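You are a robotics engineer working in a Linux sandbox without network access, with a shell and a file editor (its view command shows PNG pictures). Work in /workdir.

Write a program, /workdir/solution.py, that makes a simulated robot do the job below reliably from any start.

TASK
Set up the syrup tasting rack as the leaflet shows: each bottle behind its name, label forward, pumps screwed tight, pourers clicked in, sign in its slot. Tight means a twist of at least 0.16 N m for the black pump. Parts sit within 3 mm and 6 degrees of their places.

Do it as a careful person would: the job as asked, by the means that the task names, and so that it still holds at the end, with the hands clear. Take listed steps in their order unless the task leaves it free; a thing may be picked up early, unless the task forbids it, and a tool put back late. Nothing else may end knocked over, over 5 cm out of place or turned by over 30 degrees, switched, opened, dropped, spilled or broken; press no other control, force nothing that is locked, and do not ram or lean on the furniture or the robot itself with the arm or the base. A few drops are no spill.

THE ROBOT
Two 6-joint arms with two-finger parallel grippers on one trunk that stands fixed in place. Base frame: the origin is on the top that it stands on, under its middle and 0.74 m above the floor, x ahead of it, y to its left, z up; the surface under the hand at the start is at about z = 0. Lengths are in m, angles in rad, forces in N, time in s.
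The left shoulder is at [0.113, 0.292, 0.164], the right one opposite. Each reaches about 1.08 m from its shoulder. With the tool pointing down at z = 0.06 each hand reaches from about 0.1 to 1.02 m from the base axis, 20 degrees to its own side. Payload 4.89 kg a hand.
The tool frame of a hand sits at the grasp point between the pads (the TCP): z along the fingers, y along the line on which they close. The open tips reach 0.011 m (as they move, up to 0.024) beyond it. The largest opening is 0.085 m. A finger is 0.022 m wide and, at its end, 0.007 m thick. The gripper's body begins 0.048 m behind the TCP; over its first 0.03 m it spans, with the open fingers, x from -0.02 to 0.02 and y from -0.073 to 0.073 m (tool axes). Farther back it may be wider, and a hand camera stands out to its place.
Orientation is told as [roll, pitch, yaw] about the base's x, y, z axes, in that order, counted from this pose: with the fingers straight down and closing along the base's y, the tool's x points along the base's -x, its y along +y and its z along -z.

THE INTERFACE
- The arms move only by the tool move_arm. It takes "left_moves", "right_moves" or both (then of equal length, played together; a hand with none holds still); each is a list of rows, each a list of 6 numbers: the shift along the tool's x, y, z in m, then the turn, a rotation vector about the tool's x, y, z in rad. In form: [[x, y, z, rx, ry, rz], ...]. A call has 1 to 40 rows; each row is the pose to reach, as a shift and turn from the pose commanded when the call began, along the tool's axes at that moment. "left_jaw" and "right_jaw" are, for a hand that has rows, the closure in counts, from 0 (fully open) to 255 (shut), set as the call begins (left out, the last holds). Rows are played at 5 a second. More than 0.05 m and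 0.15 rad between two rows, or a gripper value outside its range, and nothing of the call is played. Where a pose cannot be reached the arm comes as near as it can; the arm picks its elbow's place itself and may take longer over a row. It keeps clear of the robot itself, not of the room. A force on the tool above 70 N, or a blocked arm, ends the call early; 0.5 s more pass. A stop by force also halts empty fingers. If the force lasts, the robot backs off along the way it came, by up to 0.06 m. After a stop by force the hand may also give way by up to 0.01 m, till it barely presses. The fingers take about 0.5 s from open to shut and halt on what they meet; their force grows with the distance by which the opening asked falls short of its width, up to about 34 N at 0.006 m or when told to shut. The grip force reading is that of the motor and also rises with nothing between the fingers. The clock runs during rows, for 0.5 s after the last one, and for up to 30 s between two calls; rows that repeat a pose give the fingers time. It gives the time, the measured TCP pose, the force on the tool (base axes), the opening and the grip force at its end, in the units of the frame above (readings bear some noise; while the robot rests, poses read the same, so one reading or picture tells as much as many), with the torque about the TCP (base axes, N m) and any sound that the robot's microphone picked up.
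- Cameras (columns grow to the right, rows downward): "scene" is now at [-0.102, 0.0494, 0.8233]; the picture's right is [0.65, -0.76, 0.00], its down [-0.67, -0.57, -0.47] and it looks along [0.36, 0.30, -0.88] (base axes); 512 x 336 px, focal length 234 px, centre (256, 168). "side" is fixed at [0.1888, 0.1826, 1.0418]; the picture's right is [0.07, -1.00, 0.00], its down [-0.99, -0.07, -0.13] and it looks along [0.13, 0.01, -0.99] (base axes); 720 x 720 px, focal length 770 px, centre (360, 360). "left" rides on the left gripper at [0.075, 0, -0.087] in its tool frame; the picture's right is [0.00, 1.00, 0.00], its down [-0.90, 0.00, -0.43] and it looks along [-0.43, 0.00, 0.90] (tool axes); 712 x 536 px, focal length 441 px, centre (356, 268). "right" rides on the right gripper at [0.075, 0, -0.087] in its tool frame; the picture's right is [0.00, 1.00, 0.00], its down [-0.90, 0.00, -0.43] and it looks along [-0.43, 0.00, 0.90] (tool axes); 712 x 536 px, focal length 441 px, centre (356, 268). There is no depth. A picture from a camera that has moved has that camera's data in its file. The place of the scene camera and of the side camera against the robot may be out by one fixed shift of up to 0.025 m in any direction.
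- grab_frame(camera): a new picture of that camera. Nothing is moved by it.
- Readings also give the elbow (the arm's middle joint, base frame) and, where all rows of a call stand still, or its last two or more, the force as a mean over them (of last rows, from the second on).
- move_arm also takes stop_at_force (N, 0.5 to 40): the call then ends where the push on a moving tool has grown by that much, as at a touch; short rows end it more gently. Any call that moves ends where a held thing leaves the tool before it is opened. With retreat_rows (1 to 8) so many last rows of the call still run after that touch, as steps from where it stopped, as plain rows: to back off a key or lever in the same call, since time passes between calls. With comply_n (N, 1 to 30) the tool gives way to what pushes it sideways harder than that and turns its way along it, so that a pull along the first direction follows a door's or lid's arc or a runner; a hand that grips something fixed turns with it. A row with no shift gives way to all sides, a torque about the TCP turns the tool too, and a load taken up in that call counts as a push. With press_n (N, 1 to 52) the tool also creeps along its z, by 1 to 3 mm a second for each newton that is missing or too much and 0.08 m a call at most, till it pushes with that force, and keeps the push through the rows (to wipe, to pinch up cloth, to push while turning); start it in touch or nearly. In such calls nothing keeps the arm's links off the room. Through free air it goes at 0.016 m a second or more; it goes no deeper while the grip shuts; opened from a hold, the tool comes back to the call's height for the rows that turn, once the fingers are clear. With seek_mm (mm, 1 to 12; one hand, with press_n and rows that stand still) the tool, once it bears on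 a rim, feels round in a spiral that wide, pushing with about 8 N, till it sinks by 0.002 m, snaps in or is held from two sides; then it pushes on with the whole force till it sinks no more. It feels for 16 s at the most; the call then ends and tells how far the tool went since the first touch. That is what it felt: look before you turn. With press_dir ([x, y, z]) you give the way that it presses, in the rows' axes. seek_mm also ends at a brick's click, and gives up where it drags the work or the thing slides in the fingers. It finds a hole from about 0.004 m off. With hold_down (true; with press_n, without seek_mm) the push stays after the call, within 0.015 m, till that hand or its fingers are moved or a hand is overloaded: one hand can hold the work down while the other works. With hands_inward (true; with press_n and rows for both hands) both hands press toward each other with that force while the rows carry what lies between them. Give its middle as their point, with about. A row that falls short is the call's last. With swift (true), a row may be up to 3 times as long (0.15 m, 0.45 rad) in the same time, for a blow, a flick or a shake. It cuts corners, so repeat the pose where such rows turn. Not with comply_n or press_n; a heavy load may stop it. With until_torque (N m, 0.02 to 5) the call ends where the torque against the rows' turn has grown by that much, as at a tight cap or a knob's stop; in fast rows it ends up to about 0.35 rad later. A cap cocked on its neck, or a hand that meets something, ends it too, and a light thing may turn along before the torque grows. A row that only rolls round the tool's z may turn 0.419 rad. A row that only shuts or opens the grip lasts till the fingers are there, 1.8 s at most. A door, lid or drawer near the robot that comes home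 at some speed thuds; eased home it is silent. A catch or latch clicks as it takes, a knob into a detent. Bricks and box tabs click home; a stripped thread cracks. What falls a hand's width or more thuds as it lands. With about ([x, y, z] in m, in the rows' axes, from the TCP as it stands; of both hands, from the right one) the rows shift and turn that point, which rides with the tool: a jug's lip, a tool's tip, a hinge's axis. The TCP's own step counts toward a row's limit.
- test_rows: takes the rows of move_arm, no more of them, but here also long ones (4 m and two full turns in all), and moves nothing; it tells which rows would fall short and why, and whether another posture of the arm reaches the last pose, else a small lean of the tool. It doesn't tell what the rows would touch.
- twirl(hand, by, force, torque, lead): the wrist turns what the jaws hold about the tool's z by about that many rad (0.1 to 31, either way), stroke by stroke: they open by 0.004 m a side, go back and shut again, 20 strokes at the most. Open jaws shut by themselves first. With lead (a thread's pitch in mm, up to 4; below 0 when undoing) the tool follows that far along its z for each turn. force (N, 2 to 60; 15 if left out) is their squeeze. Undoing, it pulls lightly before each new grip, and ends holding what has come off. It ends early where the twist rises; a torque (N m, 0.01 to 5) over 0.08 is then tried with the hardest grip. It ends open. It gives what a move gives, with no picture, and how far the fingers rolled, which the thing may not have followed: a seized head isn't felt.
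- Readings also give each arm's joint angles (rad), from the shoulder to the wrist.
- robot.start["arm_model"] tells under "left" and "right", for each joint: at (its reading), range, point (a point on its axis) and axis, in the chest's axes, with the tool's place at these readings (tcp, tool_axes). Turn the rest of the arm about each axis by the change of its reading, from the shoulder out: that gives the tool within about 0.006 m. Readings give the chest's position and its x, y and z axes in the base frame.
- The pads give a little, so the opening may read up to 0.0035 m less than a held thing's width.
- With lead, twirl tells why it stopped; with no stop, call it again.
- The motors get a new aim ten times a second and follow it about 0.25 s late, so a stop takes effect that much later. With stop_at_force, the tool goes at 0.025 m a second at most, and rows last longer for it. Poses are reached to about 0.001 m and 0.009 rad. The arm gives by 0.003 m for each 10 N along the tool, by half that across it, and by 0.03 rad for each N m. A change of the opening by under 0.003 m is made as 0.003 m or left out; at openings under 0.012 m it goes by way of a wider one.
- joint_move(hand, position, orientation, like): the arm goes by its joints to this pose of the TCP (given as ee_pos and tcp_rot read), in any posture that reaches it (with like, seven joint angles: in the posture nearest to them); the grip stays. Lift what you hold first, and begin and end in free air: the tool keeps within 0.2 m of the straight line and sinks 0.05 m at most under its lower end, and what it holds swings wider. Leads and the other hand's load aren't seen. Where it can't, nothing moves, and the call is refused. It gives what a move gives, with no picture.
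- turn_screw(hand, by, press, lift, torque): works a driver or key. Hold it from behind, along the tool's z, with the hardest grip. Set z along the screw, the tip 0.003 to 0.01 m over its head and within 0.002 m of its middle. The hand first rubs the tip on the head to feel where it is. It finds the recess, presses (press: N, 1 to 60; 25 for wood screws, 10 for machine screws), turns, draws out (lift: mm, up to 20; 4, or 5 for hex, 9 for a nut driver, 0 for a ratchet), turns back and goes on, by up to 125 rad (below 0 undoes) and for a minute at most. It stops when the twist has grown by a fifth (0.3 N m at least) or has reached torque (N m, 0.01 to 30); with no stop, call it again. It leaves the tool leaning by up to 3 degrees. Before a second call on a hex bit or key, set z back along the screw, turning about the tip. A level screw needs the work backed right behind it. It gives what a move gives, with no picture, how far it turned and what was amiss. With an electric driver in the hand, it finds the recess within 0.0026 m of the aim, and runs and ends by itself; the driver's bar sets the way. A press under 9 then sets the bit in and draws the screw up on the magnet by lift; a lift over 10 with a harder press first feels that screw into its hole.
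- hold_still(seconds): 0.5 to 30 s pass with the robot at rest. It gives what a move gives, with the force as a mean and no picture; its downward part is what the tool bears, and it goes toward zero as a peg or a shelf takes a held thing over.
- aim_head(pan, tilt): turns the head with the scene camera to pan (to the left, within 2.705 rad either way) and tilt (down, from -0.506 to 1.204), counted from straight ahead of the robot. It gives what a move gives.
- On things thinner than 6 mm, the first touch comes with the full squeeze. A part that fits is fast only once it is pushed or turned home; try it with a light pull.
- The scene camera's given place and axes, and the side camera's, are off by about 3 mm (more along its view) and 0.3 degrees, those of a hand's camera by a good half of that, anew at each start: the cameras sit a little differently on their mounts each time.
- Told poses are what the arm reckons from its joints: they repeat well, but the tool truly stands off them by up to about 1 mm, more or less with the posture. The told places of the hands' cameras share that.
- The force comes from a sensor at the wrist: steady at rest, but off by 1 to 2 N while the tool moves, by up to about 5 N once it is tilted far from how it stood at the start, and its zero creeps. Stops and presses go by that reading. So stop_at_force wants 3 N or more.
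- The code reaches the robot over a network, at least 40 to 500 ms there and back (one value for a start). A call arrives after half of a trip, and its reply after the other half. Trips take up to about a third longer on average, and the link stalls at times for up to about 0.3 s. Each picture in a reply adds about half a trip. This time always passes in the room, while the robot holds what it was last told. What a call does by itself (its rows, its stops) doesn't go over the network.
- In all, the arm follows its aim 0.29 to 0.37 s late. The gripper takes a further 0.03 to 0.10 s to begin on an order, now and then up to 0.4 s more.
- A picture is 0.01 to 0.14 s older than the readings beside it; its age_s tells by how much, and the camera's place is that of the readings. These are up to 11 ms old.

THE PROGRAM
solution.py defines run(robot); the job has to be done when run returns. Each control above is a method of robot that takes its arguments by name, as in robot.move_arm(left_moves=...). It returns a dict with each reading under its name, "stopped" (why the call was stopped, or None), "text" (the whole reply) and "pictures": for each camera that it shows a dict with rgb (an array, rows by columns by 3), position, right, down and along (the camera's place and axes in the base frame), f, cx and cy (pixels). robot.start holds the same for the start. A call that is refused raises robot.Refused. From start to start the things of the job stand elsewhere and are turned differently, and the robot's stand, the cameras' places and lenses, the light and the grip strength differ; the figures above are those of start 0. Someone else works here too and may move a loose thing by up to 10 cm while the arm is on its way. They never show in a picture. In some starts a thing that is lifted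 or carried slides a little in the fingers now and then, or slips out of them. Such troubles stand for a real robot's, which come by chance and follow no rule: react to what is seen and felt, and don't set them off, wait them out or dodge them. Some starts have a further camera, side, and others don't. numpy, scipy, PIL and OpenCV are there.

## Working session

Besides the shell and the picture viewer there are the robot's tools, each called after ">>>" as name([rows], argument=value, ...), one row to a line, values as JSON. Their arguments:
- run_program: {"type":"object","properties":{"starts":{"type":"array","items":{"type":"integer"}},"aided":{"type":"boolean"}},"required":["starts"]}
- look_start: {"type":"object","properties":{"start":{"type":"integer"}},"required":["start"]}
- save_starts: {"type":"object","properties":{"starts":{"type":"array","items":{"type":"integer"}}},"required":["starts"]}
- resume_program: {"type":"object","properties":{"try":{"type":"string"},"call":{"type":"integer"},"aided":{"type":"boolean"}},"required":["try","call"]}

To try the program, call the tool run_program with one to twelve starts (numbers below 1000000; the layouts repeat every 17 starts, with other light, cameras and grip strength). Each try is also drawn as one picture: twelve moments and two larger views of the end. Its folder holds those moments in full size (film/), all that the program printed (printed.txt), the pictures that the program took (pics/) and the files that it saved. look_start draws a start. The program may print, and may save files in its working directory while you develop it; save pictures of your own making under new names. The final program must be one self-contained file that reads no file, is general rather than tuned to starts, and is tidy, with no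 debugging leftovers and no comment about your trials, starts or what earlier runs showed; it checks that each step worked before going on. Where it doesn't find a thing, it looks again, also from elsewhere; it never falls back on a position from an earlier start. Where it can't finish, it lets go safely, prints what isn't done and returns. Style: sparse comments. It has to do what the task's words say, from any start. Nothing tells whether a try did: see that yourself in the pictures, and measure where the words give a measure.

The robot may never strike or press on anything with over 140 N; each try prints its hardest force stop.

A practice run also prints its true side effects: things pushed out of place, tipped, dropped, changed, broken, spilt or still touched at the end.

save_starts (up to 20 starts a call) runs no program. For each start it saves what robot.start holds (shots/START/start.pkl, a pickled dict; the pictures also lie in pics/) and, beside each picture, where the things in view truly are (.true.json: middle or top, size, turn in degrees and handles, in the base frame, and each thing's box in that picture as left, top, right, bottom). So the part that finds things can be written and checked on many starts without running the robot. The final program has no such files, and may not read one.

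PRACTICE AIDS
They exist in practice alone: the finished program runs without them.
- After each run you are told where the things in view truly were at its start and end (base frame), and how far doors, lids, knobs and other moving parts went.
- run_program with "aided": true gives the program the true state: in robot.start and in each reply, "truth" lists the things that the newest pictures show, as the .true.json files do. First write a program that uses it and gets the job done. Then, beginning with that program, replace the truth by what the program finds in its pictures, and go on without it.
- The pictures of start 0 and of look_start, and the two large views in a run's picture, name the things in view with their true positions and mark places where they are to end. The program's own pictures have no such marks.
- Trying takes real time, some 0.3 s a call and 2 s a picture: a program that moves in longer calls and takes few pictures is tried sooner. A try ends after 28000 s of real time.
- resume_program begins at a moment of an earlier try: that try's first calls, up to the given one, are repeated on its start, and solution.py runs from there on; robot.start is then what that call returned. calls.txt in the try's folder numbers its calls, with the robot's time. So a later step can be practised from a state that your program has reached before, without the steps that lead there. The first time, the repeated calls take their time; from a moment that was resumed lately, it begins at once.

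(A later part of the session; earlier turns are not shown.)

```bash
cd /workdir && cat fin/a_geom.py fin/b_arm.py fin/c_view.py
```

```text
"""Sets up the syrup tasting rack: bottles first, then pumps, pourers and the sign."""
import re
from dataclasses import dataclass, field
from itertools import chain, combinations_with_replacement

import cv2
import numpy as np
from scipy.ndimage import gaussian_filter
from scipy.spatial.transform import Rotation

rad = np.radians
inv = np.linalg.inv
norm = np.linalg.norm


class Trouble(Exception):
    """A step could not be done."""


# ---------------------------------------------------------------- poses (4 x 4)

def pose(rotation=np.eye(3), position=(0, 0, 0)):
    result = np.eye(4)
    result[:3, :3] = rotation
    result[:3, 3] = position
    return result


def shift(x=0.0, y=0.0, z=0.0):
    return pose(position=(x, y, z))


def turn(x=0.0, y=0.0, z=0.0):
    return pose(Rotation.from_rotvec((x, y, z)).as_matrix())


def upright(x, y, z, yaw):
    return shift(x, y, z) @ turn(z=yaw)


def as_row(p):
    return np.r_[p[:3, 3], Rotation.from_matrix(p[:3, :3]).as_rotvec()]


def from_row(row):
    return shift(*row[:3]) @ turn(*row[3:])


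def apply(p, points):
    return np.asarray(points) @ p[:3, :3].T + p[:3, 3]


def yaw_of(p):
    return np.arctan2(p[1, 0] - p[0, 1], p[0, 0] + p[1, 1])


def tilt_of(p):
    return np.arccos(np.clip(p[2, 2], -1, 1))


def wrap(angle):
    return (angle + np.pi) % (2 * np.pi) - np.pi


def apart(a, b):
    return norm(a[:2, 3] - b[:2, 3])


def at_height(p, z):
    return shift(z=z - p[2, 3]) @ p


DOWN = turn(y=np.pi)


# ---------------------------------------------------------------- arms

MIRROR = np.diag([1.0, -1, 1, 1])
FLANGE = pose(np.array([[-1.0, 0, 0], [0, 0, 1], [0, 1, 0]]))
BASE = np.array([0.06, -0.42, 0.164])
UPPER, FORE, OFFSET, WRIST, TOOL = 0.425, 0.392, 0.134, 0.1, 0.242
ROLL_LIMIT = 3.0
FULL_OPENING = 0.085
HOVER_Z, CROSS_Z = 0.20, 0.24
LEFT_PARKED = (-2.6, 0.0, 1.4, 1.4, 1.571, -1.0)


def forearm_end(q):
    return shift(*BASE) @ turn(z=q[0]) @ shift(y=OFFSET) @ turn(y=q[1]) @ shift(z=UPPER) @ turn(y=q[2]) @ shift(z=FORE)


def forward(q):
    """Tool pose of the right arm; the left arm is its mirror image."""
    return forearm_end(q) @ turn(y=-q[3]) @ shift(x=WRIST) @ turn(x=-q[4]) @ shift(y=TOOL) @ turn(y=q[5]) @ FLANGE


def joints_for(p):
    """Joint angles of the right arm, elbow up, or None where the elbow would be about straight."""
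    w = p[:3, 3] - TOOL * p[:3, 2] - BASE
    pan = np.arctan2(w[1], w[0]) - np.arcsin(OFFSET / max(np.hypot(w[0], w[1]), OFFSET))
    z, w = apply(turn(z=-pan), [p[:3, 2], w])
    tilt, pitch = np.arccos(np.clip(z[1], -1, 1)), np.arctan2(-z[0], -z[2])
    x, y = w[0] - WRIST * np.cos(pitch), w[2] + WRIST * np.sin(pitch)
    c = (x * x + y * y - UPPER ** 2 - FORE ** 2) / (2 * UPPER * FORE)
    if abs(c) > np.cos(0.2):
        return None
    elbow = np.arccos(c)
    lift = np.arctan2(x, y) - np.arctan2(FORE * np.sin(elbow), UPPER + FORE * c)
    rest = inv(turn(z=pan) @ turn(y=pitch) @ turn(x=-tilt)) @ p @ FLANGE.T
    return np.array([wrap(pan), lift, elbow, lift + elbow - pitch, tilt, np.arctan2(rest[0, 2], rest[0, 0])])


def distance(p):
    return norm(p[:2, 3] - BASE[:2])


def eased(p, pivot=None):
    """The tool pose, leant about the pivot as far as it takes to be in reach."""
    out, centre = (p[:2, 3] - BASE[:2]) / distance(p), shift(*(p if pivot is None else pivot)[:3, 3])
    for lean in np.arange(0, 0.9, 0.004):
        leant = centre @ turn(lean * out[1], -lean * out[0]) @ inv(centre) @ p
        if joints_for(leant) is not None:
            return leant
    raise Trouble("a place is out of reach")


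def workable(p):
    q = joints_for(p)
    return q is not None and abs(q[5]) < ROLL_LIMIT


def drawn_back(tool, most=0.11):
    """The tool pose moved toward the height for looking, as steeply as what is between the fingers allows."""
    up = tool[2, :3] * (1, 0, 1)
    return tool @ shift(*up / norm(up) * np.clip(HOVER_Z - tool[2, 3], 0, most))


class Arm:
    """Moves one hand. Rows count from the commanded pose, which is tracked in `aim`."""

    def __init__(self, robot, hand, reading):
        self.robot, self.hand, self.reading = robot, hand, reading
        self.aim = self.pose()
        self.sounds = []

    def read(self, name):
        return np.array(self.reading[f"{self.hand}_{name}"])

    def pose(self):
        return pose(Rotation.from_euler("xyz", self.read("tcp_rot")).as_matrix(), self.read("ee_pos")) @ DOWN

    def joints(self):
        return np.delete(self.read("joint angles"), 2)

    def take_reading(self, reading):
        self.reading = reading
        self.sounds += re.findall("snap|pop", " ".join(re.findall("^heard.*", reading["text"], re.MULTILINE)))

    def settle(self):
        self.take_reading(self.robot.hold_still(seconds=0.5))

    def play(self, poses, opening=None, **options):
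        """Plays tool poses as rows; returns whether a touch or a twist that was asked for ended them."""
        for i in range(0, len(poses), 22):
            rows = poses[i:i + 22]
            order = {f"{self.hand}_moves": [as_row(inv(self.aim) @ p).tolist() for p in rows]}
            if opening is not None:
                order[f"{self.hand}_jaw"] = max(round(255 * (1 - opening / FULL_OPENING)), 0)
            try:
                self.take_reading(self.robot.move_arm(**order, **options))
            except self.robot.Refused as refusal:
                raise Trouble(str(refusal)) from None
            stopped = self.reading["stopped"]
            error = as_row(inv(rows[-1]) @ self.pose())
            if stopped or "press_n" in options or norm(error[:3]) > 0.015:
                self.aim = self.pose()
            else:
                free = norm(self.read("contact_force")) < 6
                self.aim = rows[-1] @ from_row(error * (0.25 if free else 0))
            if stopped and ("left the tool" in stopped or not {"stop_at_force", "until_torque"} & set(options)):
                raise Trouble(stopped)
            if stopped:
                return True
        return False

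    def jaws(self, opening):
        self.play([self.aim] * 3, opening)
        return float(self.read("opening"))

    def follow(self, path, step=0.036, **options):
        """Plays path(t), t from 0 to 1, in as many rows as the limits ask."""
        count = 1
        while True:
            poses = [path(k / count) for k in range(1, count + 1)]
            steps = np.array([as_row(inv(a) @ b) for a, b in zip([path(0)] + poses, poses)])
            excess = max(norm(steps[:, :3], axis=1).max() / step, norm(steps[:, 3:], axis=1).max() / 0.12)
            if excess <= 1 or count > 150:
                return self.play(poses, **options)
            count = max(count + 1, int(count * min(excess, 3)))

    def line(self, goal, pivot=None, **options):
        """Straight to the goal, the wrist turning the way that its range allows."""
        start, now, then = self.aim, self.joints(), joints_for(eased(goal, pivot))
        yaws = [yaw_of(p @ DOWN) for p in (start, goal)]
        swing = wrap(yaws[1] - yaws[0])
        if abs(swing) > 0.1 or apart(start, goal) > 0.03:
            swing += 2 * np.pi * round((then[0] - then[5] - now[0] + now[5] - swing) / (2 * np.pi))
        first, last = (pose((turn(z=-yaw) @ p)[:3, :3]) for yaw, p in zip(yaws, (start, goal)))
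        tilt = as_row(inv(first) @ last)
        return self.follow(lambda t: eased(
            upright(*(start[:3, 3] + t * (goal[:3, 3] - start[:3, 3])), yaws[0] + t * swing)
            @ first @ from_row(tilt * t), pivot), **options)

    def approach(self, goal):
        if self.line(goal, step=0.01, stop_at_force=6):
            raise Trouble("the hand met something")

    def lift(self, by, **options):
        return self.line(shift(z=by) @ self.aim, **options)

    def rise(self, z):
        if self.aim[2, 3] < z - 0.003:
            self.line(at_height(self.aim, z))

    def travel(self, goal, z, pivot=None, opening=None):
        """Up to the height z, across and down to the goal."""
        self.rise(z)
        self.line(at_height(goal, max(z, goal[2, 3])), opening=opening)
        if goal[2, 3] < z - 0.003:
            self.line(goal, pivot)


def park_left(robot, reading):
    left = Arm(robot, "left", reading)
    start = left.joints()
    left.follow(lambda t: MIRROR @ forward(start + t * (LEFT_PARKED - start)) @ MIRROR)
    return left.reading


# ---------------------------------------------------------------- pictures
# A cue is a mix of the colour channels that is higher on a thing than beside it.

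WARM = (1.0, 0.0, -1.0)
COOL = (-1.0, 0.0, 1.0)
STEEL = (-1.0, 0.0, 0.2)
GLASS = (-1.0, 0.0, 0.0)
DARK = (-0.33, -0.34, -0.33)
PALE = (0.33, 0.34, 0.33)
CHROMA = np.array([[0.866, -0.866, 0.0], [0.5, 0.5, -1.0]])


def tint(hue):
    return tuple(np.array([np.cos(hue), np.sin(hue)]) @ CHROMA)


def hue_saturation_level(rgb):
    u, w = np.moveaxis(rgb @ CHROMA.T, -1, 0)
    level = rgb.mean(-1)
    return np.arctan2(w, u), np.hypot(u, w) / (level + 0.02), level


def finger_outline(opening):
    y, tip = opening / 2, 0.0225 - 0.0125 * (opening / FULL_OPENING) ** 2
    return np.array([(0.012, y + 0.009, tip), (0.012, y - 0.001, tip), (-0.012, y - 0.001, tip),
                     (-0.012, y - 0.001, -0.06), (0.02, 0.1, -0.06), (0.006, y + 0.034, tip - 0.034),
                     (0.006, y + 0.021, tip - 0.03), (0.007, y + 0.017, tip - 0.008)])


class View:
    """A picture of the hand camera, balanced so that the table top reads 1 in each channel."""

    def __init__(self, picture, tool, opening, mount):
        self.tool, self.focal = tool, picture["f"]
        self.centre = np.array([picture["cx"], picture["cy"]]) - 0.5
        self.camera = pose(np.c_[picture["right"], picture["down"], picture["along"]], picture["position"]) @ mount
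        rgb = np.asarray(picture["rgb"], np.float32)
        free = np.pad(np.ones(np.array(rgb.shape[:2]) - 4, np.float32), 2)
        for side in (1, -1):
            outline = self.project(apply(tool, finger_outline(opening) * (1, side, 1)))
            cv2.fillPoly(free, [np.int32(outline.round())], 0)
        pixels = rgb[free > 0][::7]
        darkest = pixels.min(1)
        self.image = np.dstack([rgb / np.median(pixels[darkest >= np.median(darkest)], 0), free])

    def project(self, points):
        local = apply(inv(self.camera), points)
        return self.centre + self.focal * local[..., :2] / np.maximum(local[..., 2:], 1e-3)

    def sample(self, pixels):
        """Colours at a grid of pixel places, and which of them are in the picture and clear of the fingers."""
        values = cv2.remap(self.image, np.float32(pixels), None, cv2.INTER_LINEAR)
        return values[..., :3], values[..., 3] > 0.99

    def blocking(self, points, columns, margin=0.0):
        """For each point, which columns stand between it and the camera."""
        ray = self.camera[:3, 3] - points
        below = (columns[:, 2] - points[:, 2:]) / np.maximum(ray[:, 2:], 1e-3)
        ray, offset = ray[:, None, :2], columns[:, :2] - points[:, None, :2]
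        nearest = np.clip((offset * ray).sum(2) / ((ray * ray).sum(2) + 1e-9), 0, np.clip(below, 0, 1))
        return (below > 0) & (norm(offset - nearest[..., None] * ray, axis=2) < columns[:, 3] + margin)

    def hidden(self, points, columns):
        if len(columns) == 0 or len(points) == 0:
            return np.zeros(len(points), bool)
        foot = np.r_[points[:, :2].mean(0), points[:, 2].min()]
        near = self.blocking(foot[None], columns, norm(points - foot, axis=1).max())[0]
        return self.blocking(points, columns[near]).any(1)


# ---------------------------------------------------------------- outlines
# A shape is a table of edge points: place, direction, the normals of the two faces that meet there, cue.
# An edge shows where just one of its faces looks at the camera.

def rectangle(width, depth, corner=0.0):
    arc = np.linspace(0, np.pi / 2, 4 if corner else 1)
    return np.vstack([np.c_[x * (width / 2 - corner) + corner * np.cos(arc + k * np.pi / 2),
                            y * (depth / 2 - corner) + corner * np.sin(arc + k * np.pi / 2)]
                      for k, (x, y) in enumerate(((1, 1), (-1, 1), (-1, -1), (1, -1)))])


def circle(diameter):
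    angles = np.arange(24) * np.pi / 12
    return diameter / 2 * np.c_[np.cos(angles), np.sin(angles)]


def edge(start, end, left, right, cue, pitch):
    start, end = np.array(start), np.array(end)
    count = max(1, round(norm(end - start) / pitch))
    places = start + (np.arange(count)[:, None] + 0.5) / count * (end - start)
    return np.c_[places, np.tile(np.r_[(end - start) / norm(end - start), left, right, cue], (count, 1))]


def patch(corners, z, cue, pitch=0.003):
    return np.vstack([edge((*a, z), (*b, z), (0, 0, 1), (0, 0, 0), cue, pitch)
                      for a, b in zip(corners, np.roll(corners, -1, 0))])


def prism(corners, bottom, top, cue, pitch=0.003, ends=(1, 1)):
    sides = np.roll(corners, -1, 0) - corners
    normals = np.c_[sides[:, 1], -sides[:, 0], np.zeros(len(sides))] / norm(sides, axis=1)[:, None]
    edges = []
    for a, side, before, normal in zip(corners, sides, np.roll(normals, 1, 0), normals):
        edges.append(edge((*a, bottom), (*a, top), before, normal, cue, pitch))
        if ends[0]:
            edges.append(edge((*a, bottom), (*(a + side), bottom), normal, (0, 0, -1), cue, pitch))
        if ends[1]:
            edges.append(edge((*a, top), (*(a + side), top), (0, 0, 1), normal, cue, pitch))
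    return np.vstack(edges)


def moved(p, shape):
    vectors = shape[:, 3:12].reshape(-1, 3) @ p[:3, :3].T
    return np.c_[apply(p, shape[:, :3]), vectors.reshape(-1, 9), shape[:, 12:]]


def rod(start, end, diameter, cue, pitch=0.002, ends=(0, 0)):
    way = np.subtract(end, start)
    frame = pose(Rotation.align_vectors([way], [(0, 0, 1)])[0].as_matrix(), start)
    return moved(frame, prism(circle(diameter), 0, norm(way), cue, pitch, ends))


# ---------------------------------------------------------------- fitting outlines to pictures

STEP = 0.5


def contrasts(view, shape, p, columns, reach):
    """For each edge point in sight: the contrast along its normal, and how motions shift it there."""
    shape = moved(p, shape)
    to_camera = view.camera[:3, 3] - shape[:, :3]
    left, right = ((shape[:, k:k + 3] * to_camera).sum(1) > 0 for k in (6, 9))
    shape[right, 3:6] *= -1
    shape = shape[left != right]
    shape = shape[~view.hidden(shape[:, :3], columns)]
    pixels = view.project(shape[:, :3])
    if len(shape) == 0:
        return np.zeros((0, 2 * reach + 1)), np.zeros((0, 12))
    along = view.project(shape[:, :3] + 1e-4 * shape[:, 3:6]) - pixels
    along /= norm(along, axis=1)[:, None] + 1e-12
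    out = along[:, ::-1] * (-1, 1)
    line = pixels[:, None] + STEP * np.arange(-reach - 2, reach + 3)[:, None] * out[:, None]
    samples = [view.sample(line + k * along[:, None]) for k in (-1.5, 0, 1.5)]
    level = (np.mean([rgb for rgb, _ in samples], 0) * shape[:, None, 12:]).sum(2)
    free = np.all([free for _, free in samples], 0)
    contrast = np.maximum(level[:, :-4] - level[:, 4:], 0) * free[:, :-4] * free[:, 4:]
    local = apply(inv(view.camera), shape[:, :3])
    slope = np.c_[out, -(out * local[:, :2]).sum(1) / local[:, 2]] * view.focal / local[:, 2:] / STEP
    own = slope @ (inv(view.camera) @ p)[:3, :3]
    motion = np.c_[own, np.cross(apply(inv(p), shape[:, :3]), own), -slope, -np.cross(local, slope)]
    seen = free[:, reach] & free[:, reach + 4]
    return contrast[seen], motion[seen]


def gather(views, shape, p, columns, reach):
    tables = [contrasts(view, shape, p, columns, reach) for view in views]
    return [np.vstack(column) for column in zip(*tables)]


def strength(contrast):
    return contrast ** 2 / (contrast ** 2 + 0.05 ** 2)


def search(views, shape, p, spread, columns):
    """The pose with the most edge support among many trials round p."""
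    rng, reach, total = np.random.default_rng(0), 60, np.zeros(6)
    for scale in (1.0, 0.5, 0.25, 0.12):
        contrast, motion = gather(views, shape, p @ from_row(total), columns, reach)
        if len(contrast) < 8:
            break
        trials = rng.normal(size=(1200, 6)) * spread * scale
        trials[0] = 0
        shifts = trials @ motion[:, :6].T
        blur = max(0.2 * np.sqrt(np.mean(shifts ** 2)), 0.6)
        support = cv2.GaussianBlur(np.pad(strength(contrast), ((0, 0), (1, 1))), (0, 1), blur, sigmaY=0.01)
        score = support[np.arange(len(support)), np.clip(shifts.round().astype(int) + reach + 1, 0, 2 * reach + 2)].mean(1)
        total += trials[np.argmax(score - 0.004 * (((total + trials) / (spread + 1e-9)) ** 2).sum(1))]
    return p @ from_row(total)


def fit(views, shape, start, spread, columns=(), mount_spread=np.zeros(6), doubt=10):
    """Returns the shape's pose, the share of its edges that show, and a correction of the camera's mount."""
    spreads = np.r_[spread, mount_spread] + 1e-9
    p, mount, reach = search(views, shape, start, np.array(spread), columns), np.eye(4), 12
    offsets = np.arange(-reach, reach + 1)
    for width in (4, 3, 3, 2, 2, 2, 2):
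        contrast, motion = gather(views, shape, p, columns, reach)
        if len(contrast) < 8:
            return start, 0.0, mount
        pull = contrast ** 2 * np.exp(-0.5 * (offsets / width) ** 2)
        miss = pull @ offsets / (pull.sum(1) + 1e-12)
        weighted = motion.T * strength(np.sqrt(pull.max(1))) / (1 + (miss / 2) ** 2) / 9
        drift = np.r_[as_row(inv(start) @ p), as_row(mount)]
        step = np.linalg.solve(weighted @ motion + np.diag(spreads ** -2), weighted @ (1.5 * miss) - drift / spreads ** 2)
        p, mount = p @ from_row(step[:6]), mount @ from_row(step[6:])
        for view in views:
            view.camera = view.camera @ from_row(step[6:])
    return p, strength(contrast[:, reach - 1:reach + 2].max(1)).sum() / (len(contrast) + doubt), mount
```

```bash
cd /workdir && cat fin/d_things.py fin/e_scene.py
```

```text
def best_fit(views, shape, starts, spread, columns, least=0.5, enough=0.62):
    """Fits from one start after another till one is good; None where none shows the shape."""
    best, best_share = None, least
    for start in starts:
        p, share, _ = fit(views, shape, start, spread, columns)
        if share > best_share:
            best, best_share = p, share
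        if share > enough:
            break
    return best


# ---------------------------------------------------------------- finding things on the table

CELL = 0.0025
TABLE = np.stack(np.meshgrid(np.arange(-0.1, 0.8, CELL), np.arange(-0.4, 0.65, CELL)), -1)
LEVELS = np.arange(CELL, 0.11, 2 * CELL)
TUMBLES = [turn(z=rad(yaw)) @ turn(y=rad(tilt)) @ turn(z=rad(roll))
           for tilt in (90, 60, 30, 0) for yaw in range(0, 360, 20 if tilt else 360) for roll in range(0, 360, 45)]
FLIPS = [pose(rotation) for rotation in Rotation.create_group("O").as_matrix()]


def flat(xy, yaw, z=0.0):
    return xy, xy, z, 0, 0, yaw


def coloured(hue, tolerance, least, most=9.0):
    def test(rgb):
        hues, saturation, level = hue_saturation_level(rgb)
        return ((abs(wrap(hues - rad(hue))) < rad(tolerance)) & (level > 0.22)
                & (saturation > least) & (saturation < most))
    return test


def darker_than(limit):
    def test(rgb):
        _, saturation, level = hue_saturation_level(rgb)
        return (level < limit) & (saturation < 0.25)
    return test


def chart(views, z, test):
    """How well the views agree, from -1 to 1, that the points at this height pass the test."""
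    points = np.dstack([TABLE, np.full(TABLE.shape[:2], z)])
    votes = count = 0
    for view in views:
        rgb, free = view.sample(view.project(points))
        free &= rgb.min(-1) < 1.15
        votes, count = votes + free * (2.0 * test(rgb) - 1), count + free
    return np.float32(votes / (count + 0.7))


def within(column, margin):
    return norm(TABLE - column[:2], axis=2) < column[3] + margin


def slabs(values, size, holes, yaws, columns):
    """Yields poses where a slab with square holes (x, width) matches the chart outside the columns, best first."""
    cells = int((np.hypot(*size) / 2 + 0.017) / CELL)
    grid = CELL * np.stack(np.meshgrid(*[np.arange(-cells, cells + 1)] * 2), -1)
    scores = []
    for yaw in yaws:
        local = grid @ turn(z=yaw)[:2, :2]
        inside, near = ((abs(local) < np.array(size) / 2 + margin).all(2) for margin in (0, 0.012))
        for x, width in holes:
            inside &= (abs(local - (x, 0)) > width / 2).any(2)
        kernel = inside / inside.sum() - (near & ~inside) / (near & ~inside).sum()
        scores.append(cv2.filter2D(values, -1, np.float32(kernel), borderType=cv2.BORDER_CONSTANT))
    score, best_yaw = np.max(scores, 0), yaws[np.argmax(scores, 0)]
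    for column in columns:
        score[within(column, 0.012)] = -9
    for _ in range(4):
        cell = np.unravel_index(np.argmax(score), score.shape)
        score[within((*TABLE[cell], 0, 0), 0.02)] = -9
        yield upright(*TABLE[cell], 0, best_yaw[cell])


def boxes(views, size, test, columns, near):
    """For one blob after another that passes the test, yields the poses in which a box fills it best."""
    votes = np.stack([chart(views, z, test) for z in LEVELS], -1)
    corner, step = np.r_[TABLE[0, 0], LEVELS[0]], CELL * np.array([1, 1, 2])
    rng = np.random.default_rng(0)
    around = rng.uniform(-0.5, 0.5, (2000, 3)) * (size + 0.02)
    points = np.r_[rng.uniform(-0.5, 0.5, (60, 3)) * size, around[(abs(around) > size / 2 + 0.002).any(1)][:90]]
    blur = max(size.min() / 3, 0.002)
    peaks = (gaussian_filter(votes, blur / step) - norm(TABLE - near, axis=2)[..., None]
             - gaussian_filter(votes, (3 * blur + 0.005) / step * (1, 1, 0.3)))
    for column in columns:
        peaks[within(column, 0.006)[..., None] & (LEVELS < column[2] + 0.015)] = -9
    for _ in range(6):
        i, j, k = np.unravel_index(np.argmax(peaks), peaks.shape)
        peaks[within((*TABLE[i, j], 0, 0.008), size.max() / 2)] = -9
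        places, found = (*TABLE[i, j], LEVELS[k]) + rng.uniform(-0.4, 0.4, (600, 3)) * size.max(), []
        for p in TUMBLES:
            cells = ((places[:, None] + apply(p, points) - corner) / step).round().astype(int)[..., [1, 0, 2]]
            values = votes[tuple(np.moveaxis(np.clip(cells, 0, np.array(votes.shape) - 1), 2, 0))]
            score = values[:, :60].mean(1) - values[:, 60:].mean(1)
            found.append((score.max(), shift(*places[np.argmax(score)]) @ p))
        yield [p for _, p in sorted(found, key=lambda item: -item[0])[:40]]


def fit_tumbled(views, shape, starts, spread, columns):
    """The best fit and its share, from the starts and from the best of them laid on their other sides."""
    results = []
    for keep in (2, 1, 0):
        results += [fit(views, shape, p, spread, columns, doubt=len(shape) / 4)[:2] for p in starts if tilt_of(p) < 2]
        results.sort(key=lambda result: -result[1] * (tilt_of(result[0]) < 2))
        starts = [p @ flip for p, share in results[:keep] for flip in FLIPS if share > 0.25]
    return results[0]


# ---------------------------------------------------------------- the things
# Each thing's frame has its front along -y. Balls (x, y, z, radius) stand for its bulk.
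# Placed on the table they count as columns (x, y, top, radius).

POCKETS = (-0.180, -0.108, -0.036, 0.036, 0.108)
SLOT = 0.183
SYRUPS = {"rose": (16, 25, 0.12), "mint": (168, 25, 0.1), "mango": (75, 9, 0.2),
          "blueberry": (274, 25, 0.1), "caramel": (53, 10, 0.1, 0.34)}
SYRUPS_SIDEWAYS = {**SYRUPS, "caramel": (52, 5, 0.3)}
WOOD = (59, 8, 0.27)
THREAD_TURNS, THREAD_PITCH = 3, 0.003
ROBOT_COLUMNS = np.array([(0, 0, 1.0, 0.03), (0.06, 0.42, 0.23, 0.06), (0.13, 0.535, 0.65, 0.06)])


def row_of_balls(half, top, radius):
    return [(x, 0, top - radius, radius) for x in np.linspace(-half, half, int(2 * half / radius) + 2)]


def placed_columns(p, balls):
    balls = np.array(balls, float)
    return np.c_[apply(p, balls[:, :3]) + balls[:, 3:] * (0, 0, 1), balls[:, 3]]


@dataclass(frozen=True, eq=False)
class Holder:
    size: tuple
    level: float        # height at which its wood is looked for
    places: tuple
    hole: float
    shape: np.ndarray
    balls: list


RACK = Holder((0.44, 0.08), 0.04, POCKETS, 0.052, np.vstack(
    [prism(rectangle(0.44, 0.08), 0.02, 0.04, WARM, 0.006, ends=(0, 1)),
     patch(rectangle(0.066, 0.005) + (SLOT, 0), 0.038, COOL, 0.006)]
    + [patch(rectangle(0.0515, 0.0515) + (x, 0), 0.038, COOL, 0.006) for x in POCKETS]),
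    row_of_balls(0.18, 0.04, 0.042))
STAND = Holder((0.194, 0.04), 0.103, (-0.068, 0.0, 0.068), 0.03,
               prism(rectangle(0.194, 0.04, 0.004), 0.098, 0.103, WARM, 0.005),
               row_of_balls(0.075, 0.103, 0.024) + row_of_balls(0.075, 0.012, 0.037))
BLOCK = Holder((0.12, 0.044), 0.025, (-0.033, 0.033), 0.024,
               prism(rectangle(0.12, 0.044, 0.004), 0.0, 0.025, WARM, 0.004), row_of_balls(0.04, 0.025, 0.024))
REST = Holder((0.08, 0.045), 0.015, (0.0,), 0.0, np.vstack(
    [prism(rectangle(0.08, 0.05), 0.0, 0.006, WARM, 0.004, ends=(1, 0)),
     prism(rectangle(0.08, 0.027), 0.012, 0.026, WARM, 0.004, ends=(0, 1))]), row_of_balls(0.02, 0.026, 0.022))
HOLDERS = (RACK, STAND, BLOCK, REST)

PAGE = turn(x=rad(59.5))
LEAFLET_PRINT = moved(PAGE, np.vstack([
    patch(rectangle(0.137, 0.025) + (0.1275, 0.0695), 0, DARK, 0.005),
    patch(np.array([(-0.093, 0.07), (-0.093, 0.059), (0.036, 0.041), (0.044, 0.05), (0.044, 0.06)]), 0, DARK, 0.005)]))
LEAFLET_BALLS = [(*apply(PAGE, (x, y, -0.015)), 0.018)
                 for x in np.linspace(-0.197, 0.197, 15) for y in np.linspace(0.02, 0.295, 7)]


@dataclass(frozen=True, eq=False)
class Grip:
    tool: np.ndarray    # in the part's frame
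    opening: float


def from_above(z, opening, yaws, lean=0.0):
    return [Grip(upright(0, 0, z, rad(yaw)) @ turn(y=lean) @ DOWN, opening) for yaw in yaws]


def from_all_round(z, opening, step, slants, back=0.012):
    return [Grip(upright(0, 0, z, rad(yaw)) @ turn(y=rad(sign * slant)) @ shift(z=back) @ DOWN, opening)
            for yaw in range(0, 360, step) for slant in slants for sign in (1, -1)]


@dataclass(frozen=True, eq=False)
class Kind:
    grips: list         # the ordinary grips, best first
    slanted: list       # grips for a part that has fallen or stands far off
    width: float
    holder: Holder
    rest: float         # height of its origin where it is supplied
    seat: float         # height of its origin where it bears in the rack
    mouth: float        # height of the opening that it enters
    depth: float        # the lift that frees it
    touch: float        # the push that tells that it bears
    slack: float        # how much higher than reckoned it may bear
    play: tuple         # how it may slide in the fingers, in the tool's axes
    aside: tuple        # the tool's shift that opens the view on it above its seat
    box: tuple          # size of its most telling piece
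    middle: float       # height of that piece
    shape: np.ndarray   # edges that show where it stands
    more: np.ndarray    # further edges that show where it lies
    balls: list


FRONT = shift(y=-0.025) @ turn(x=np.pi / 2)
BOTTLE = Kind(
    grips=from_above(0.118, 0.05, (90, 75, 105, 60, 120)),
    slanted=(from_all_round(0.106, 0.05, 15, range(10, 50, 5)) + from_all_round(0.052, 0.085, 45, (45, 60, 75, 90))
             + from_all_round(0.035, 0.085, 45, (105, 120, 135))),
    width=0.024, holder=None, rest=0.0, seat=0.01, mouth=0.04, depth=0.03, touch=9, slack=0.016,
    play=(0.002, 0.0007, 0.004, 0.004, 0.03, 0.05), aside=(0, 0), box=(0.045, 0.045, 0.064), middle=0.037,
    shape=moved(FRONT, np.vstack([patch(rectangle(0.041, 0.0385) + (0, 0.0513), 0, PALE, 0.002),
                                  patch(rectangle(0.041, 0.0076) + (0, 0.059), 0, DARK, 0.002)])),
    more=np.vstack([prism(rectangle(0.05, 0.05, 0.007), 0.0, 0.075, GLASS, 0.005, ends=(1, 0)),
                    rod((0, 0, 0.094), (0, 0, 0.112), 0.024, GLASS, ends=(0, 1))]),
    balls=[(0, 0, 0.025, 0.031), (0, 0, 0.054, 0.031), (0, 0, 0.099, 0.013)])
PUMP = Kind(
    grips=from_above(0.026, 0.055, (-90, -110, -70, 90, 70, 110)),
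    slanted=from_all_round(0.008, 0.055, 5, (30, 45, 90), 0.016),
    width=0.034, holder=STAND, rest=0.103, seat=0.1142, mouth=0.122, depth=0.088, touch=5, slack=0.005,
    play=(0.003, 0.0007, 0.005, 0.004, 0.06, 0.1), aside=(-0.025, 0), box=(0.032, 0.032, 0.04), middle=0.018,
    shape=np.vstack([prism(circle(0.034), 0.0, 0.0195, DARK), prism(circle(0.021), 0.039, 0.041, DARK, ends=(0, 1)),
                     rod((0, -0.015, 0.0346), (0, -0.042, 0.0346), 0.0066, DARK, 0.0015)]),
    more=np.vstack([rod((0, 0, 0.03), (0, 0, 0.039), 0.021, DARK), rod((0, 0, -0.08), (0, 0, -0.03), 0.005, PALE, 0.005)]),
    balls=[(0, 0, 0.005, 0.017), (0, 0, 0.031, 0.011), (0, -0.025, 0.036, 0.006), (0, -0.042, 0.036, 0.006),
           (0, 0, -0.04, 0.004), (0, 0, -0.08, 0.004)])
DIP_TUBE = rod((0, 0, -0.08), (0, 0, -0.042), 0.005, DARK, ends=(1, 0))
POURER = Kind(
    grips=from_above(0.025, 0.044, (-90, -110, -70, -130, -50, -150, -30, -170, -10, 170, 10)),
    slanted=from_all_round(0.0055, 0.044, 5, (30, 45, 90), 0.018),
    width=0.028, holder=BLOCK, rest=0.025, seat=0.123, mouth=0.122, depth=0.018, touch=5, slack=0.005,
    play=(0.0015, 0.0007, 0.002, 0.004, 0.02, 0.15), aside=(0, 0), box=(0.018, 0.018, 0.018), middle=-0.009,
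    shape=np.vstack([prism(circle(0.0282), 0.0, 0.011, STEEL),
                     rod((0, 0, 0.028), (0, -0.0047, 0.04), 0.007, STEEL, 0.001),
                     rod((0, -0.0047, 0.04), (0, -0.0134, 0.055), 0.0057, STEEL, 0.001),
                     rod((0, -0.0134, 0.055), (0, -0.014, 0.056), 0.005, STEEL, ends=(0, 1))]),
    more=rod((0, 0, -0.018), (0, 0, -0.001), 0.0185, DARK, ends=(1, 0)),
    balls=[(0, 0, 0.002, 0.014), (0, -0.008, 0.047, 0.011), (0, 0, -0.009, 0.01)])
SIGN = Kind(
    grips=from_above(0.106, 0.03, (0, 180)) + from_above(0.106, 0.03, (180,), lean=0.35),
    slanted=from_all_round(0.09, 0.03, 180, (15, 30, 45), 0.01),
    width=0.004, holder=REST, rest=0.006, seat=0.01, mouth=0.04, depth=0.038, touch=5, slack=0.013,
    play=(0.001, 0.0005, 0.0007, 0.004, 0.02, 0.005), aside=(0, 0.012), box=(0.064, 0.004, 0.11), middle=0.055,
    shape=np.vstack([prism(rectangle(0.064, 0.004), 0.0, 0.11, DARK, 0.006)] + [
        edge((x, -0.001, z), (x, 0.001, z), *faces, DARK, 0.0002) for x, z, faces in (
            (0.032, 0.0, ((1, 0, 0), (0, 0, -1))), (-0.032, 0.0, ((0, 0, -1), (-1, 0, 0))),
            (0.032, 0.11, ((0, 0, 1), (1, 0, 0))), (-0.032, 0.11, ((-1, 0, 0), (0, 0, 1))))]),
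    more=np.vstack([moved(turn(z=yaw) @ turn(x=np.pi / 2), patch(rectangle(width, 0.007) + (0, z), 0.002, PALE))
                    for yaw in (0, np.pi) for width, z in ((0.022, 0.0935), (0.024, 0.0785), (0.046, 0.0635))]),
    balls=row_of_balls(0.029, 0.11, 0.004) + [(x, 0, z, 0.004) for x in (-0.029, 0.029) for z in (0.004, 0.04, 0.075)])
STEPS = (BOTTLE, PUMP, POURER, SIGN)


@dataclass(eq=False)
class Part:
    name: str
    kind: Kind
    along: float                # its place along the rack
    pose: np.ndarray = None
    last_seen: np.ndarray = None
    views: tuple = ()           # pictures of it where it now stands
    turned: float = 0.0         # how far it is screwed on
    sounds: list = field(default_factory=list)
    failed_grips: list = field(default_factory=list)
    tries: int = 0
    done: bool = False

    @property
    def balls(self):
        return self.kind.balls

    @property
    def clicked(self):
        return self.sounds[-1:] == ["snap"]

    @property
    def standing(self):
        return self.pose is not None and tilt_of(self.pose) < 0.14

    @property
    def cue(self):
        return tint(rad(SYRUPS[self.name][0]))

    @property
    def syrup(self):
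        return patch(rectangle(0.0453, 0.0453, 0.0042), 0.0687, self.cue, 0.002)

    @property
    def shape(self):
        return np.vstack([self.syrup, self.kind.shape]) if self.kind is BOTTLE else self.kind.shape

    @property
    def whole(self):
        if self.kind is BOTTLE:
            syrup = prism(rectangle(0.0453, 0.0453, 0.0042), 0.005, 0.0687, self.cue, 0.005)
            return np.vstack([syrup, BOTTLE.shape[::2], BOTTLE.more])
        return np.vstack([self.kind.shape, self.kind.more])

    @property
    def hanging(self):
        return np.vstack([self.shape, DIP_TUBE]) if self.kind is PUMP else self.shape


def label_contrast(view, bottle, columns):
    """How much paler than its band the bottle's front is, and how many pixels the band covers."""
    x, z = np.meshgrid(np.linspace(-0.018, 0.018, 19), np.arange(0.040, 0.0765, 0.001))
    points = apply(bottle @ FRONT, np.dstack([x, z, 0 * x]))
    pixels = view.project(points)
    rgb, free = view.sample(pixels)
    behind = apply(inv(bottle @ FRONT), view.camera[:3, 3])[2] < 0
    if behind or not free.all() or view.hidden(points[8:30:7, ::6].reshape(-1, 3), columns).any():
        return 0.0, 0.0
    rows, band = np.convolve(rgb.min(2).mean(1), np.ones(5) / 5, "valid"), np.arange(12, 23)
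    area = cv2.contourArea(np.float32(pixels[[15, 15, 23, 23], [0, -1, -1, 0]]))
    return (np.minimum(rows[band - 8], rows[band + 7]) - rows[band]).max(), area


# ---------------------------------------------------------------- what is known of the table

MOUNT_SPREAD = (0.002, 0.002, 0.003, 0.004, 0.004, 0.004)
MOST_TRIES = 7


def closest(views, place, count):
    return sorted(views, key=lambda view: apart(view.camera, place))[:count]


class Scene:
    def __init__(self):
        self.mount, self.calibrated = np.eye(4), False
        self.holders, self.leaflet = {}, None
        pockets = list(zip(SYRUPS, POCKETS))
        self.parts = ([Part(name, BOTTLE, x) for name, x in pockets]
                      + [Part(f"{name} pump", PUMP, x) for name, x in pockets[::2]]
                      + [Part(f"{name} pourer", POURER, x) for name, x in pockets[1::2]]
                      + [Part("sign", SIGN, SLOT)])

    def seat(self, part):
        return self.holders[RACK] @ shift(part.along, 0, part.kind.seat - THREAD_PITCH * part.turned / (2 * np.pi))

    def seated(self, part):
        if not part.standing:
            return False
        error = as_row(inv(self.seat(part)) @ part.pose)
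        return norm(error[:3]) < 0.014 and (part.kind in (PUMP, POURER) or abs(error[5]) < 0.4)

    def next_part(self):
        """The first in the leaflet's order of the parts that can be placed now."""
        def ready(part):
            return part.kind is BOTTLE or all(bottle.done for bottle in self.parts[:5] if bottle.along == part.along)

        def rank(part):
            far = part.kind is BOTTLE and part.pose is not None and distance(part.pose)
            return STEPS.index(part.kind), not part.standing, part.tries, far
        return min((part for part in self.parts if not part.done and part.tries < MOST_TRIES and ready(part)),
                   key=rank, default=None)

    def clutter(self, without):
        things = list(self.holders.items()) + [(part, part.pose) for part in self.parts]
        return [placed_columns(p, thing.balls) for thing, p in things if thing is not without and p is not None]

    def columns(self, without=None):
        leaflet = [] if self.leaflet is None else [placed_columns(self.leaflet, LEAFLET_BALLS)]
        return np.vstack([ROBOT_COLUMNS] + leaflet + self.clutter(without))

    def like(self, part):
        return [other.pose for other in self.parts if other.kind is part.kind and other.pose is not None]

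    def move_holder(self, holder, p):
        if holder is RACK and RACK in self.holders:
            for part in filter(self.seated, self.parts):
                part.pose = p @ inv(self.holders[RACK]) @ part.pose
        self.holders[holder] = p

    def find_holder(self, views, holder, taken):
        known = [self.holders[holder]] if holder in self.holders else []
        p = best_fit(views, holder.shape, known, flat(0.002, 0.01), self.columns(holder), least=0.6)
        if p is None:
            yaws = np.arange(0, 2 * np.pi if holder is RACK else np.pi, 0.02 / max(holder.size[0], 0.2))
            starts = slabs(chart(views, holder.level, coloured(*WOOD)), holder.size,
                           [(x, holder.hole) for x in holder.places], yaws, taken)
            p = best_fit(views, holder.shape, chain(starts, known), flat(0.003, 0.008 / holder.size[0]), (), 0.33, 0.55)
        if p is not None and holder is RACK and not self.calibrated:
            p, _, self.mount = fit(views, holder.shape, p, flat(0.001, 0.003), mount_spread=MOUNT_SPREAD)
            self.calibrated = True
        return p

    def find_leaflet(self, views):
        """The middle of the leaflet's foot, sought behind the rack."""
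        known = [] if self.leaflet is None else [self.leaflet]
        starts = [self.holders[RACK] @ upright(x, y, 0, yaw) for yaw in (0, 0.17, -0.17, 0.34)
                  for y in (0.36, 0.32, 0.4) for x in np.arange(-0.3, 0.03, 0.04)]
        return best_fit(views, LEAFLET_PRINT, known + starts, flat(0.014, 0.06), (), least=0.66, enough=0.79)

    def find_standing(self, views, part):
        kind, columns = part.kind, self.columns(part)
        places = [self.seat(part)] if part.tries else []
        if kind is BOTTLE:
            p = best_fit(views, part.syrup, places, flat(0.002, 0.02), columns, least=0.45)
            if p is None:
                values = chart(views, 0.069, coloured(*SYRUPS[part.name]))
                starts = slabs(values, (0.045, 0.045), (), rad(np.arange(0, 90, 10)), columns)
                p = best_fit(views, part.syrup, starts, flat(0.006, 0.25), columns, 0.46 if part.tries else 0.35, 0.5)
            return None if p is None else self.label_forward(part, p, views)
        if kind.holder in self.holders:
            holder = self.holders[kind.holder]
            if kind is SIGN and np.cos(yaw_of(holder) - yaw_of(self.holders[RACK])) < 0:
                holder = holder @ turn(z=np.pi)
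            places += [p for p in (holder @ shift(x, 0, kind.rest) for x in kind.holder.places)
                       if all(apart(p, other) > 0.02 for other in self.like(part))]
        found = (self.find_at(closest(views, place, 4), part, place) for place in places)
        return next((p for p in found if p is not None), None)

    def find_at(self, views, part, place):
        """The part standing near this place, however it is turned."""
        racked, columns = apart(place, self.seat(part)) < 0.01, self.columns(part)
        if part.kind is SIGN:
            start = at_height(place, SIGN.seat if racked else SIGN.rest)
            return best_fit(views, part.shape, [start], flat(0.003, 0.03), columns, least=0.42)
        starts = [place @ turn(z=rad(yaw)) for yaw in (0, 180, 90, 270, 30, 60, 120, 150, 210, 240, 300, 330)]
        return best_fit(views, part.shape, starts, flat(0.0015, 0.15, 0.003 * racked), columns, least=0.47)

    def find_fallen(self, views, part):
        """The part anywhere on the table and in any attitude."""
        kind, centre = part.kind, shift(z=part.kind.middle)
        shape, columns = moved(inv(centre), part.whole), self.columns(part)
        test = coloured(*SYRUPS_SIDEWAYS[part.name]) if kind is BOTTLE else darker_than(0.55 if kind is SIGN else 0.42)
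        near = (self.holders[RACK] if part.last_seen is None else part.last_seen)[:2, 3]
        spread = np.r_[np.full(3, max(kind.box) / 10), np.full(3, 0.25)]
        best, best_share = None, 0.36
        for starts in boxes(views, np.array(kind.box), test, self.columns(REST if kind is SIGN else None), near):
            p, share = fit_tumbled(closest(views, starts[0], 7), shape, starts, spread, columns)
            p = p @ inv(centre)
            if share > best_share and all(apart(p, other) > 0.015 for other in self.like(part)):
                best, best_share = p, share
            if best_share > (0.52 if kind is SIGN else 0.44):
                break
        return best

    def label_forward(self, part, p, views):
        """The bottle's pose with its front on the face most likely to bear the label."""
        def evidence(face):
            seen = [label_contrast(view, face, self.columns(part)) for view in views]
            return sum(min(area, 400) * (np.clip(contrast, 0, 0.2) - 0.07) for contrast, area in seen if area > 60)
        return max((p @ turn(z=k * np.pi / 2) for k in range(4)), key=evidence)

    def update(self, views, anywhere=False):
        """Finds the holders and the loose parts anew; returns the parts that it misses."""
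        taken, loose = ROBOT_COLUMNS, [part for part in self.parts if not part.done]
        for part in loose:
            part.last_seen, part.pose = part.last_seen if part.pose is None else part.pose, None
            part.views = tuple(views)
        for holder in HOLDERS:
            p = self.find_holder(views, holder, taken)
            if p is not None:
                self.move_holder(holder, p)
                taken = np.vstack([taken, placed_columns(p, holder.balls)])
            elif holder is RACK:
                return loose
        self.leaflet = self.find_leaflet(views)
        for find in (self.find_standing, self.find_fallen)[:1 + anywhere]:
            for part in loose:
                if part.pose is None and part.tries < MOST_TRIES:
                    part.pose = find(views, part)
        return [part for part in loose if part.pose is None and part.tries < MOST_TRIES]

    def recheck(self, part, view):
        """Refits the part in a new picture; returns whether it is as it was thought to be."""
        before, columns = part.pose, self.columns(part)
        if not part.standing:
            p = best_fit([view], part.whole, [before], (0.002,) * 3 + (0.04,) * 3, columns, least=0.28)
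        elif part.kind is BOTTLE:
            fits = [fit([view], shape, before, flat(0.003, 0.05), columns)[:2] for shape in (part.syrup, part.shape)]
            p, share = max(fits, key=lambda result: result[1])
            part.views += (view,)
            p = self.label_forward(part, p, part.views) if share > 0.33 else None
        elif part.kind is POURER and not self.seated(part):
            p = best_fit([view], part.shape, [before], flat(0.002, 0.05), columns, least=0.25)
        else:
            p = self.find_at([view], part, before)
        if p is None:
            raise Trouble("it is not where it was")
        part.pose, change = p, as_row(inv(before) @ p)
        return norm(change[:3]) < 0.004 and norm(change[3:]) < 0.1
```

```bash
cd /workdir && cat fin/f_plan.py
```

```text
# ---------------------------------------------------------------- choosing grips

MOST_LEAN = rad(56)


def hand_points(opening):
    """Points on the outside of the fingers, the gripper and its camera, in the tool frame."""
    finger = opening / 2 + 0.012
    slices = [(0.011, finger - 0.004, 0.022), (0.011, finger, 0.0), (0.015, finger + 0.008, -0.022),
              (0.02, finger / 2 + 0.04, -0.036), (0.02, 0.073, -0.048)]
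    points = [(i * x, j * y, z) for x, y, z in slices for i in (-1, 0, 1) for j in (-1, 1)]
    points += [(i * 0.02, y, -0.048) for i in (-1, 1) for y in np.linspace(-0.06, 0.06, 9)]
    points += [(0.042 * np.cos(a), 0.042 * np.sin(a), -0.074) for a in np.arange(16) * np.pi / 8]
    points += [(x, y, -0.072) for x in (0.055, 0.075, 0.097) for y in (-0.024, -0.008, 0.008, 0.024)]
    return np.array(points)


def arm_points(tool):
    """Points along the middle of the wrist and of the forearm."""
    forearm = [(0, -y, 0) for y in (0, 0.07, 0.15)] + [(0, -OFFSET, -z) for z in np.linspace(0.05, FORE, 7)]
    return np.vstack([apply(tool, [(0, 0, -z) for z in (0.11, 0.16, 0.21, 0.26)]),
                      apply(forearm_end(joints_for(tool)), forearm)])


def gap(points, columns):
    points = np.asarray(points)[:, None]
    beside = norm(points[..., :2] - columns[:, :2], axis=2) - columns[:, 3]
    above = points[..., 2] - columns[:, 2]
    return np.where(np.minimum(beside, above) > 0, np.hypot(beside, above), np.maximum(beside, above)).min()


def lean_of(tool):
    return tilt_of(tool @ DOWN)


class Planner:
    def __init__(self, scene):
        """Notes spots among the supplied things, where there is sure to be table."""
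        self.scene = scene
        places = [part.pose for part in scene.parts if part.pose is not None] + [scene.holders[RACK]]
        places += [scene.seat(part) for part in scene.parts[:5:4]]
        self.spots = [(a + b)[:2, 3] / 2 for a, b in combinations_with_replacement(places, 2)]

    def choose_grip(self, part, places):
        """The first of its ordinary grips that the arm can make at all these places with room to spare."""
        columns = self.scene.columns(part)

        def merit(grip):
            if not all(workable(shift(z=0.02 * (part.kind is BOTTLE and p is part.pose)) @ p @ grip.tool)
                       for p in places):
                return -1.0
            room = min(gap(apply(p @ grip.tool, hand_points(grip.opening)),
                           columns[norm(columns[:, :2] - p[:2, 3], axis=1) > 0.005]) for p in places)
            return min(room, 0.008) - 0.0005 * part.kind.grips.index(grip)
        grip = max(part.kind.grips, key=merit)
        return grip if merit(grip) > -1 else None

    def merit(self, p, grip, columns):
        """How good a slanted grip is on a part in this pose; minus infinity where it cannot be made."""
        tool = p @ grip.tool
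        way = [drawn_back(tool, most) for most in (0, 0.04, 0.11)]
        if not all(workable(near) for near in (*way, shift(z=0.05) @ tool)):
            return -np.inf
        hand = np.vstack([apply(near, hand_points(grip.opening)) for near in way])
        arm = np.vstack([arm_points(near) for near in way])
        room = min(gap(hand, columns), gap(arm, columns) - 0.048)
        if room < -0.003 or hand[:, 2].min() < 0.0015 or arm[:, 2].min() < 0.08:
            return -np.inf
        return min(room, 0.015) - 0.01 * lean_of(tool)

    def on_free_spots(self, part, attitude, columns):
        """Poses of the part in this attitude on the roomiest spots of the table."""
        spots = sorted((spot for spot in self.spots if norm(spot - BASE[:2]) < 0.82),
                       key=lambda spot: -gap([(*spot, 0)], columns))[:20]
        p = pose(attitude[:3, :3]) @ shift(z=-part.kind.middle)
        p = shift(z=-apply(p, part.whole[:, :3])[:, 2].min()) @ p
        poses = [upright(*spot, 0, rad(yaw)) @ p for spot in spots for yaw in range(0, 360, 30)]
        return [p for p in poses if all(gap([(x, y, 0)], columns) > radius + 0.008
                                        for x, y, _, radius in placed_columns(p, part.balls))]

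    def standing_goals(self, part, columns):
        if part.kind is BOTTLE:
            return self.on_free_spots(part, np.eye(4), columns)
        if part.kind is SIGN and REST in self.scene.holders:
            return [self.scene.holders[REST] @ upright(0, 0, SIGN.rest, yaw) for yaw in (0, np.pi)]
        return [self.scene.seat(part) @ turn(z=rad(yaw)) for yaw in range(0, 360, 180 if part.kind is SIGN else 15)]

    def plan(self, part):
        """A grip on the part, and the pose to set it in first where no ordinary grip takes it to its seat."""
        grip = self.choose_grip(part, [part.pose, self.scene.seat(part)]) if part.standing else None
        if grip:
            return grip, None
        columns, middle = self.scene.columns(part), part.pose @ shift(z=part.kind.middle)
        grips = [grip for grip in part.kind.slanted
                 if lean_of(part.pose @ grip.tool) < MOST_LEAN and apart(part.pose @ grip.tool, middle) < 0.055]
        raising = [grip for grip in grips if lean_of(grip.tool) < MOST_LEAN]

        def picks(p, choice):
            """The best few grips that can be made; it counts for them that the camera is on the upper side."""
            rated = [(self.merit(p, grip, columns) + 0.01 * (p @ grip.tool)[2, 0]
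                      - 0.005 * part.failed_grips.count(grip), grip) for grip in choice]
            return sorted((pick for pick in rated if pick[0] > -np.inf), key=lambda pick: -pick[0])[:8]

        def plans(choice, goals):
            return [(first + self.merit(goal, grip, columns) + worth, grip, goal)
                    for first, grip in picks(part.pose, choice) for worth, goal in goals]
        options = plans(raising, [(0.06, goal) for goal in self.standing_goals(part, columns)])
        if part.kind is not SIGN and not any(merit > 0.06 for merit, _, _ in options):
            lying = self.on_free_spots(part, part.pose, columns)
            options += plans(grips, [(then, goal) for goal in lying for then, _ in picks(goal, raising)[:1]])
        merit, grip, goal = max(options, key=lambda option: option[0], default=(-np.inf, None, None))
        if merit == -np.inf:
            raise Trouble("the hand cannot get at it")
        return grip, goal
```

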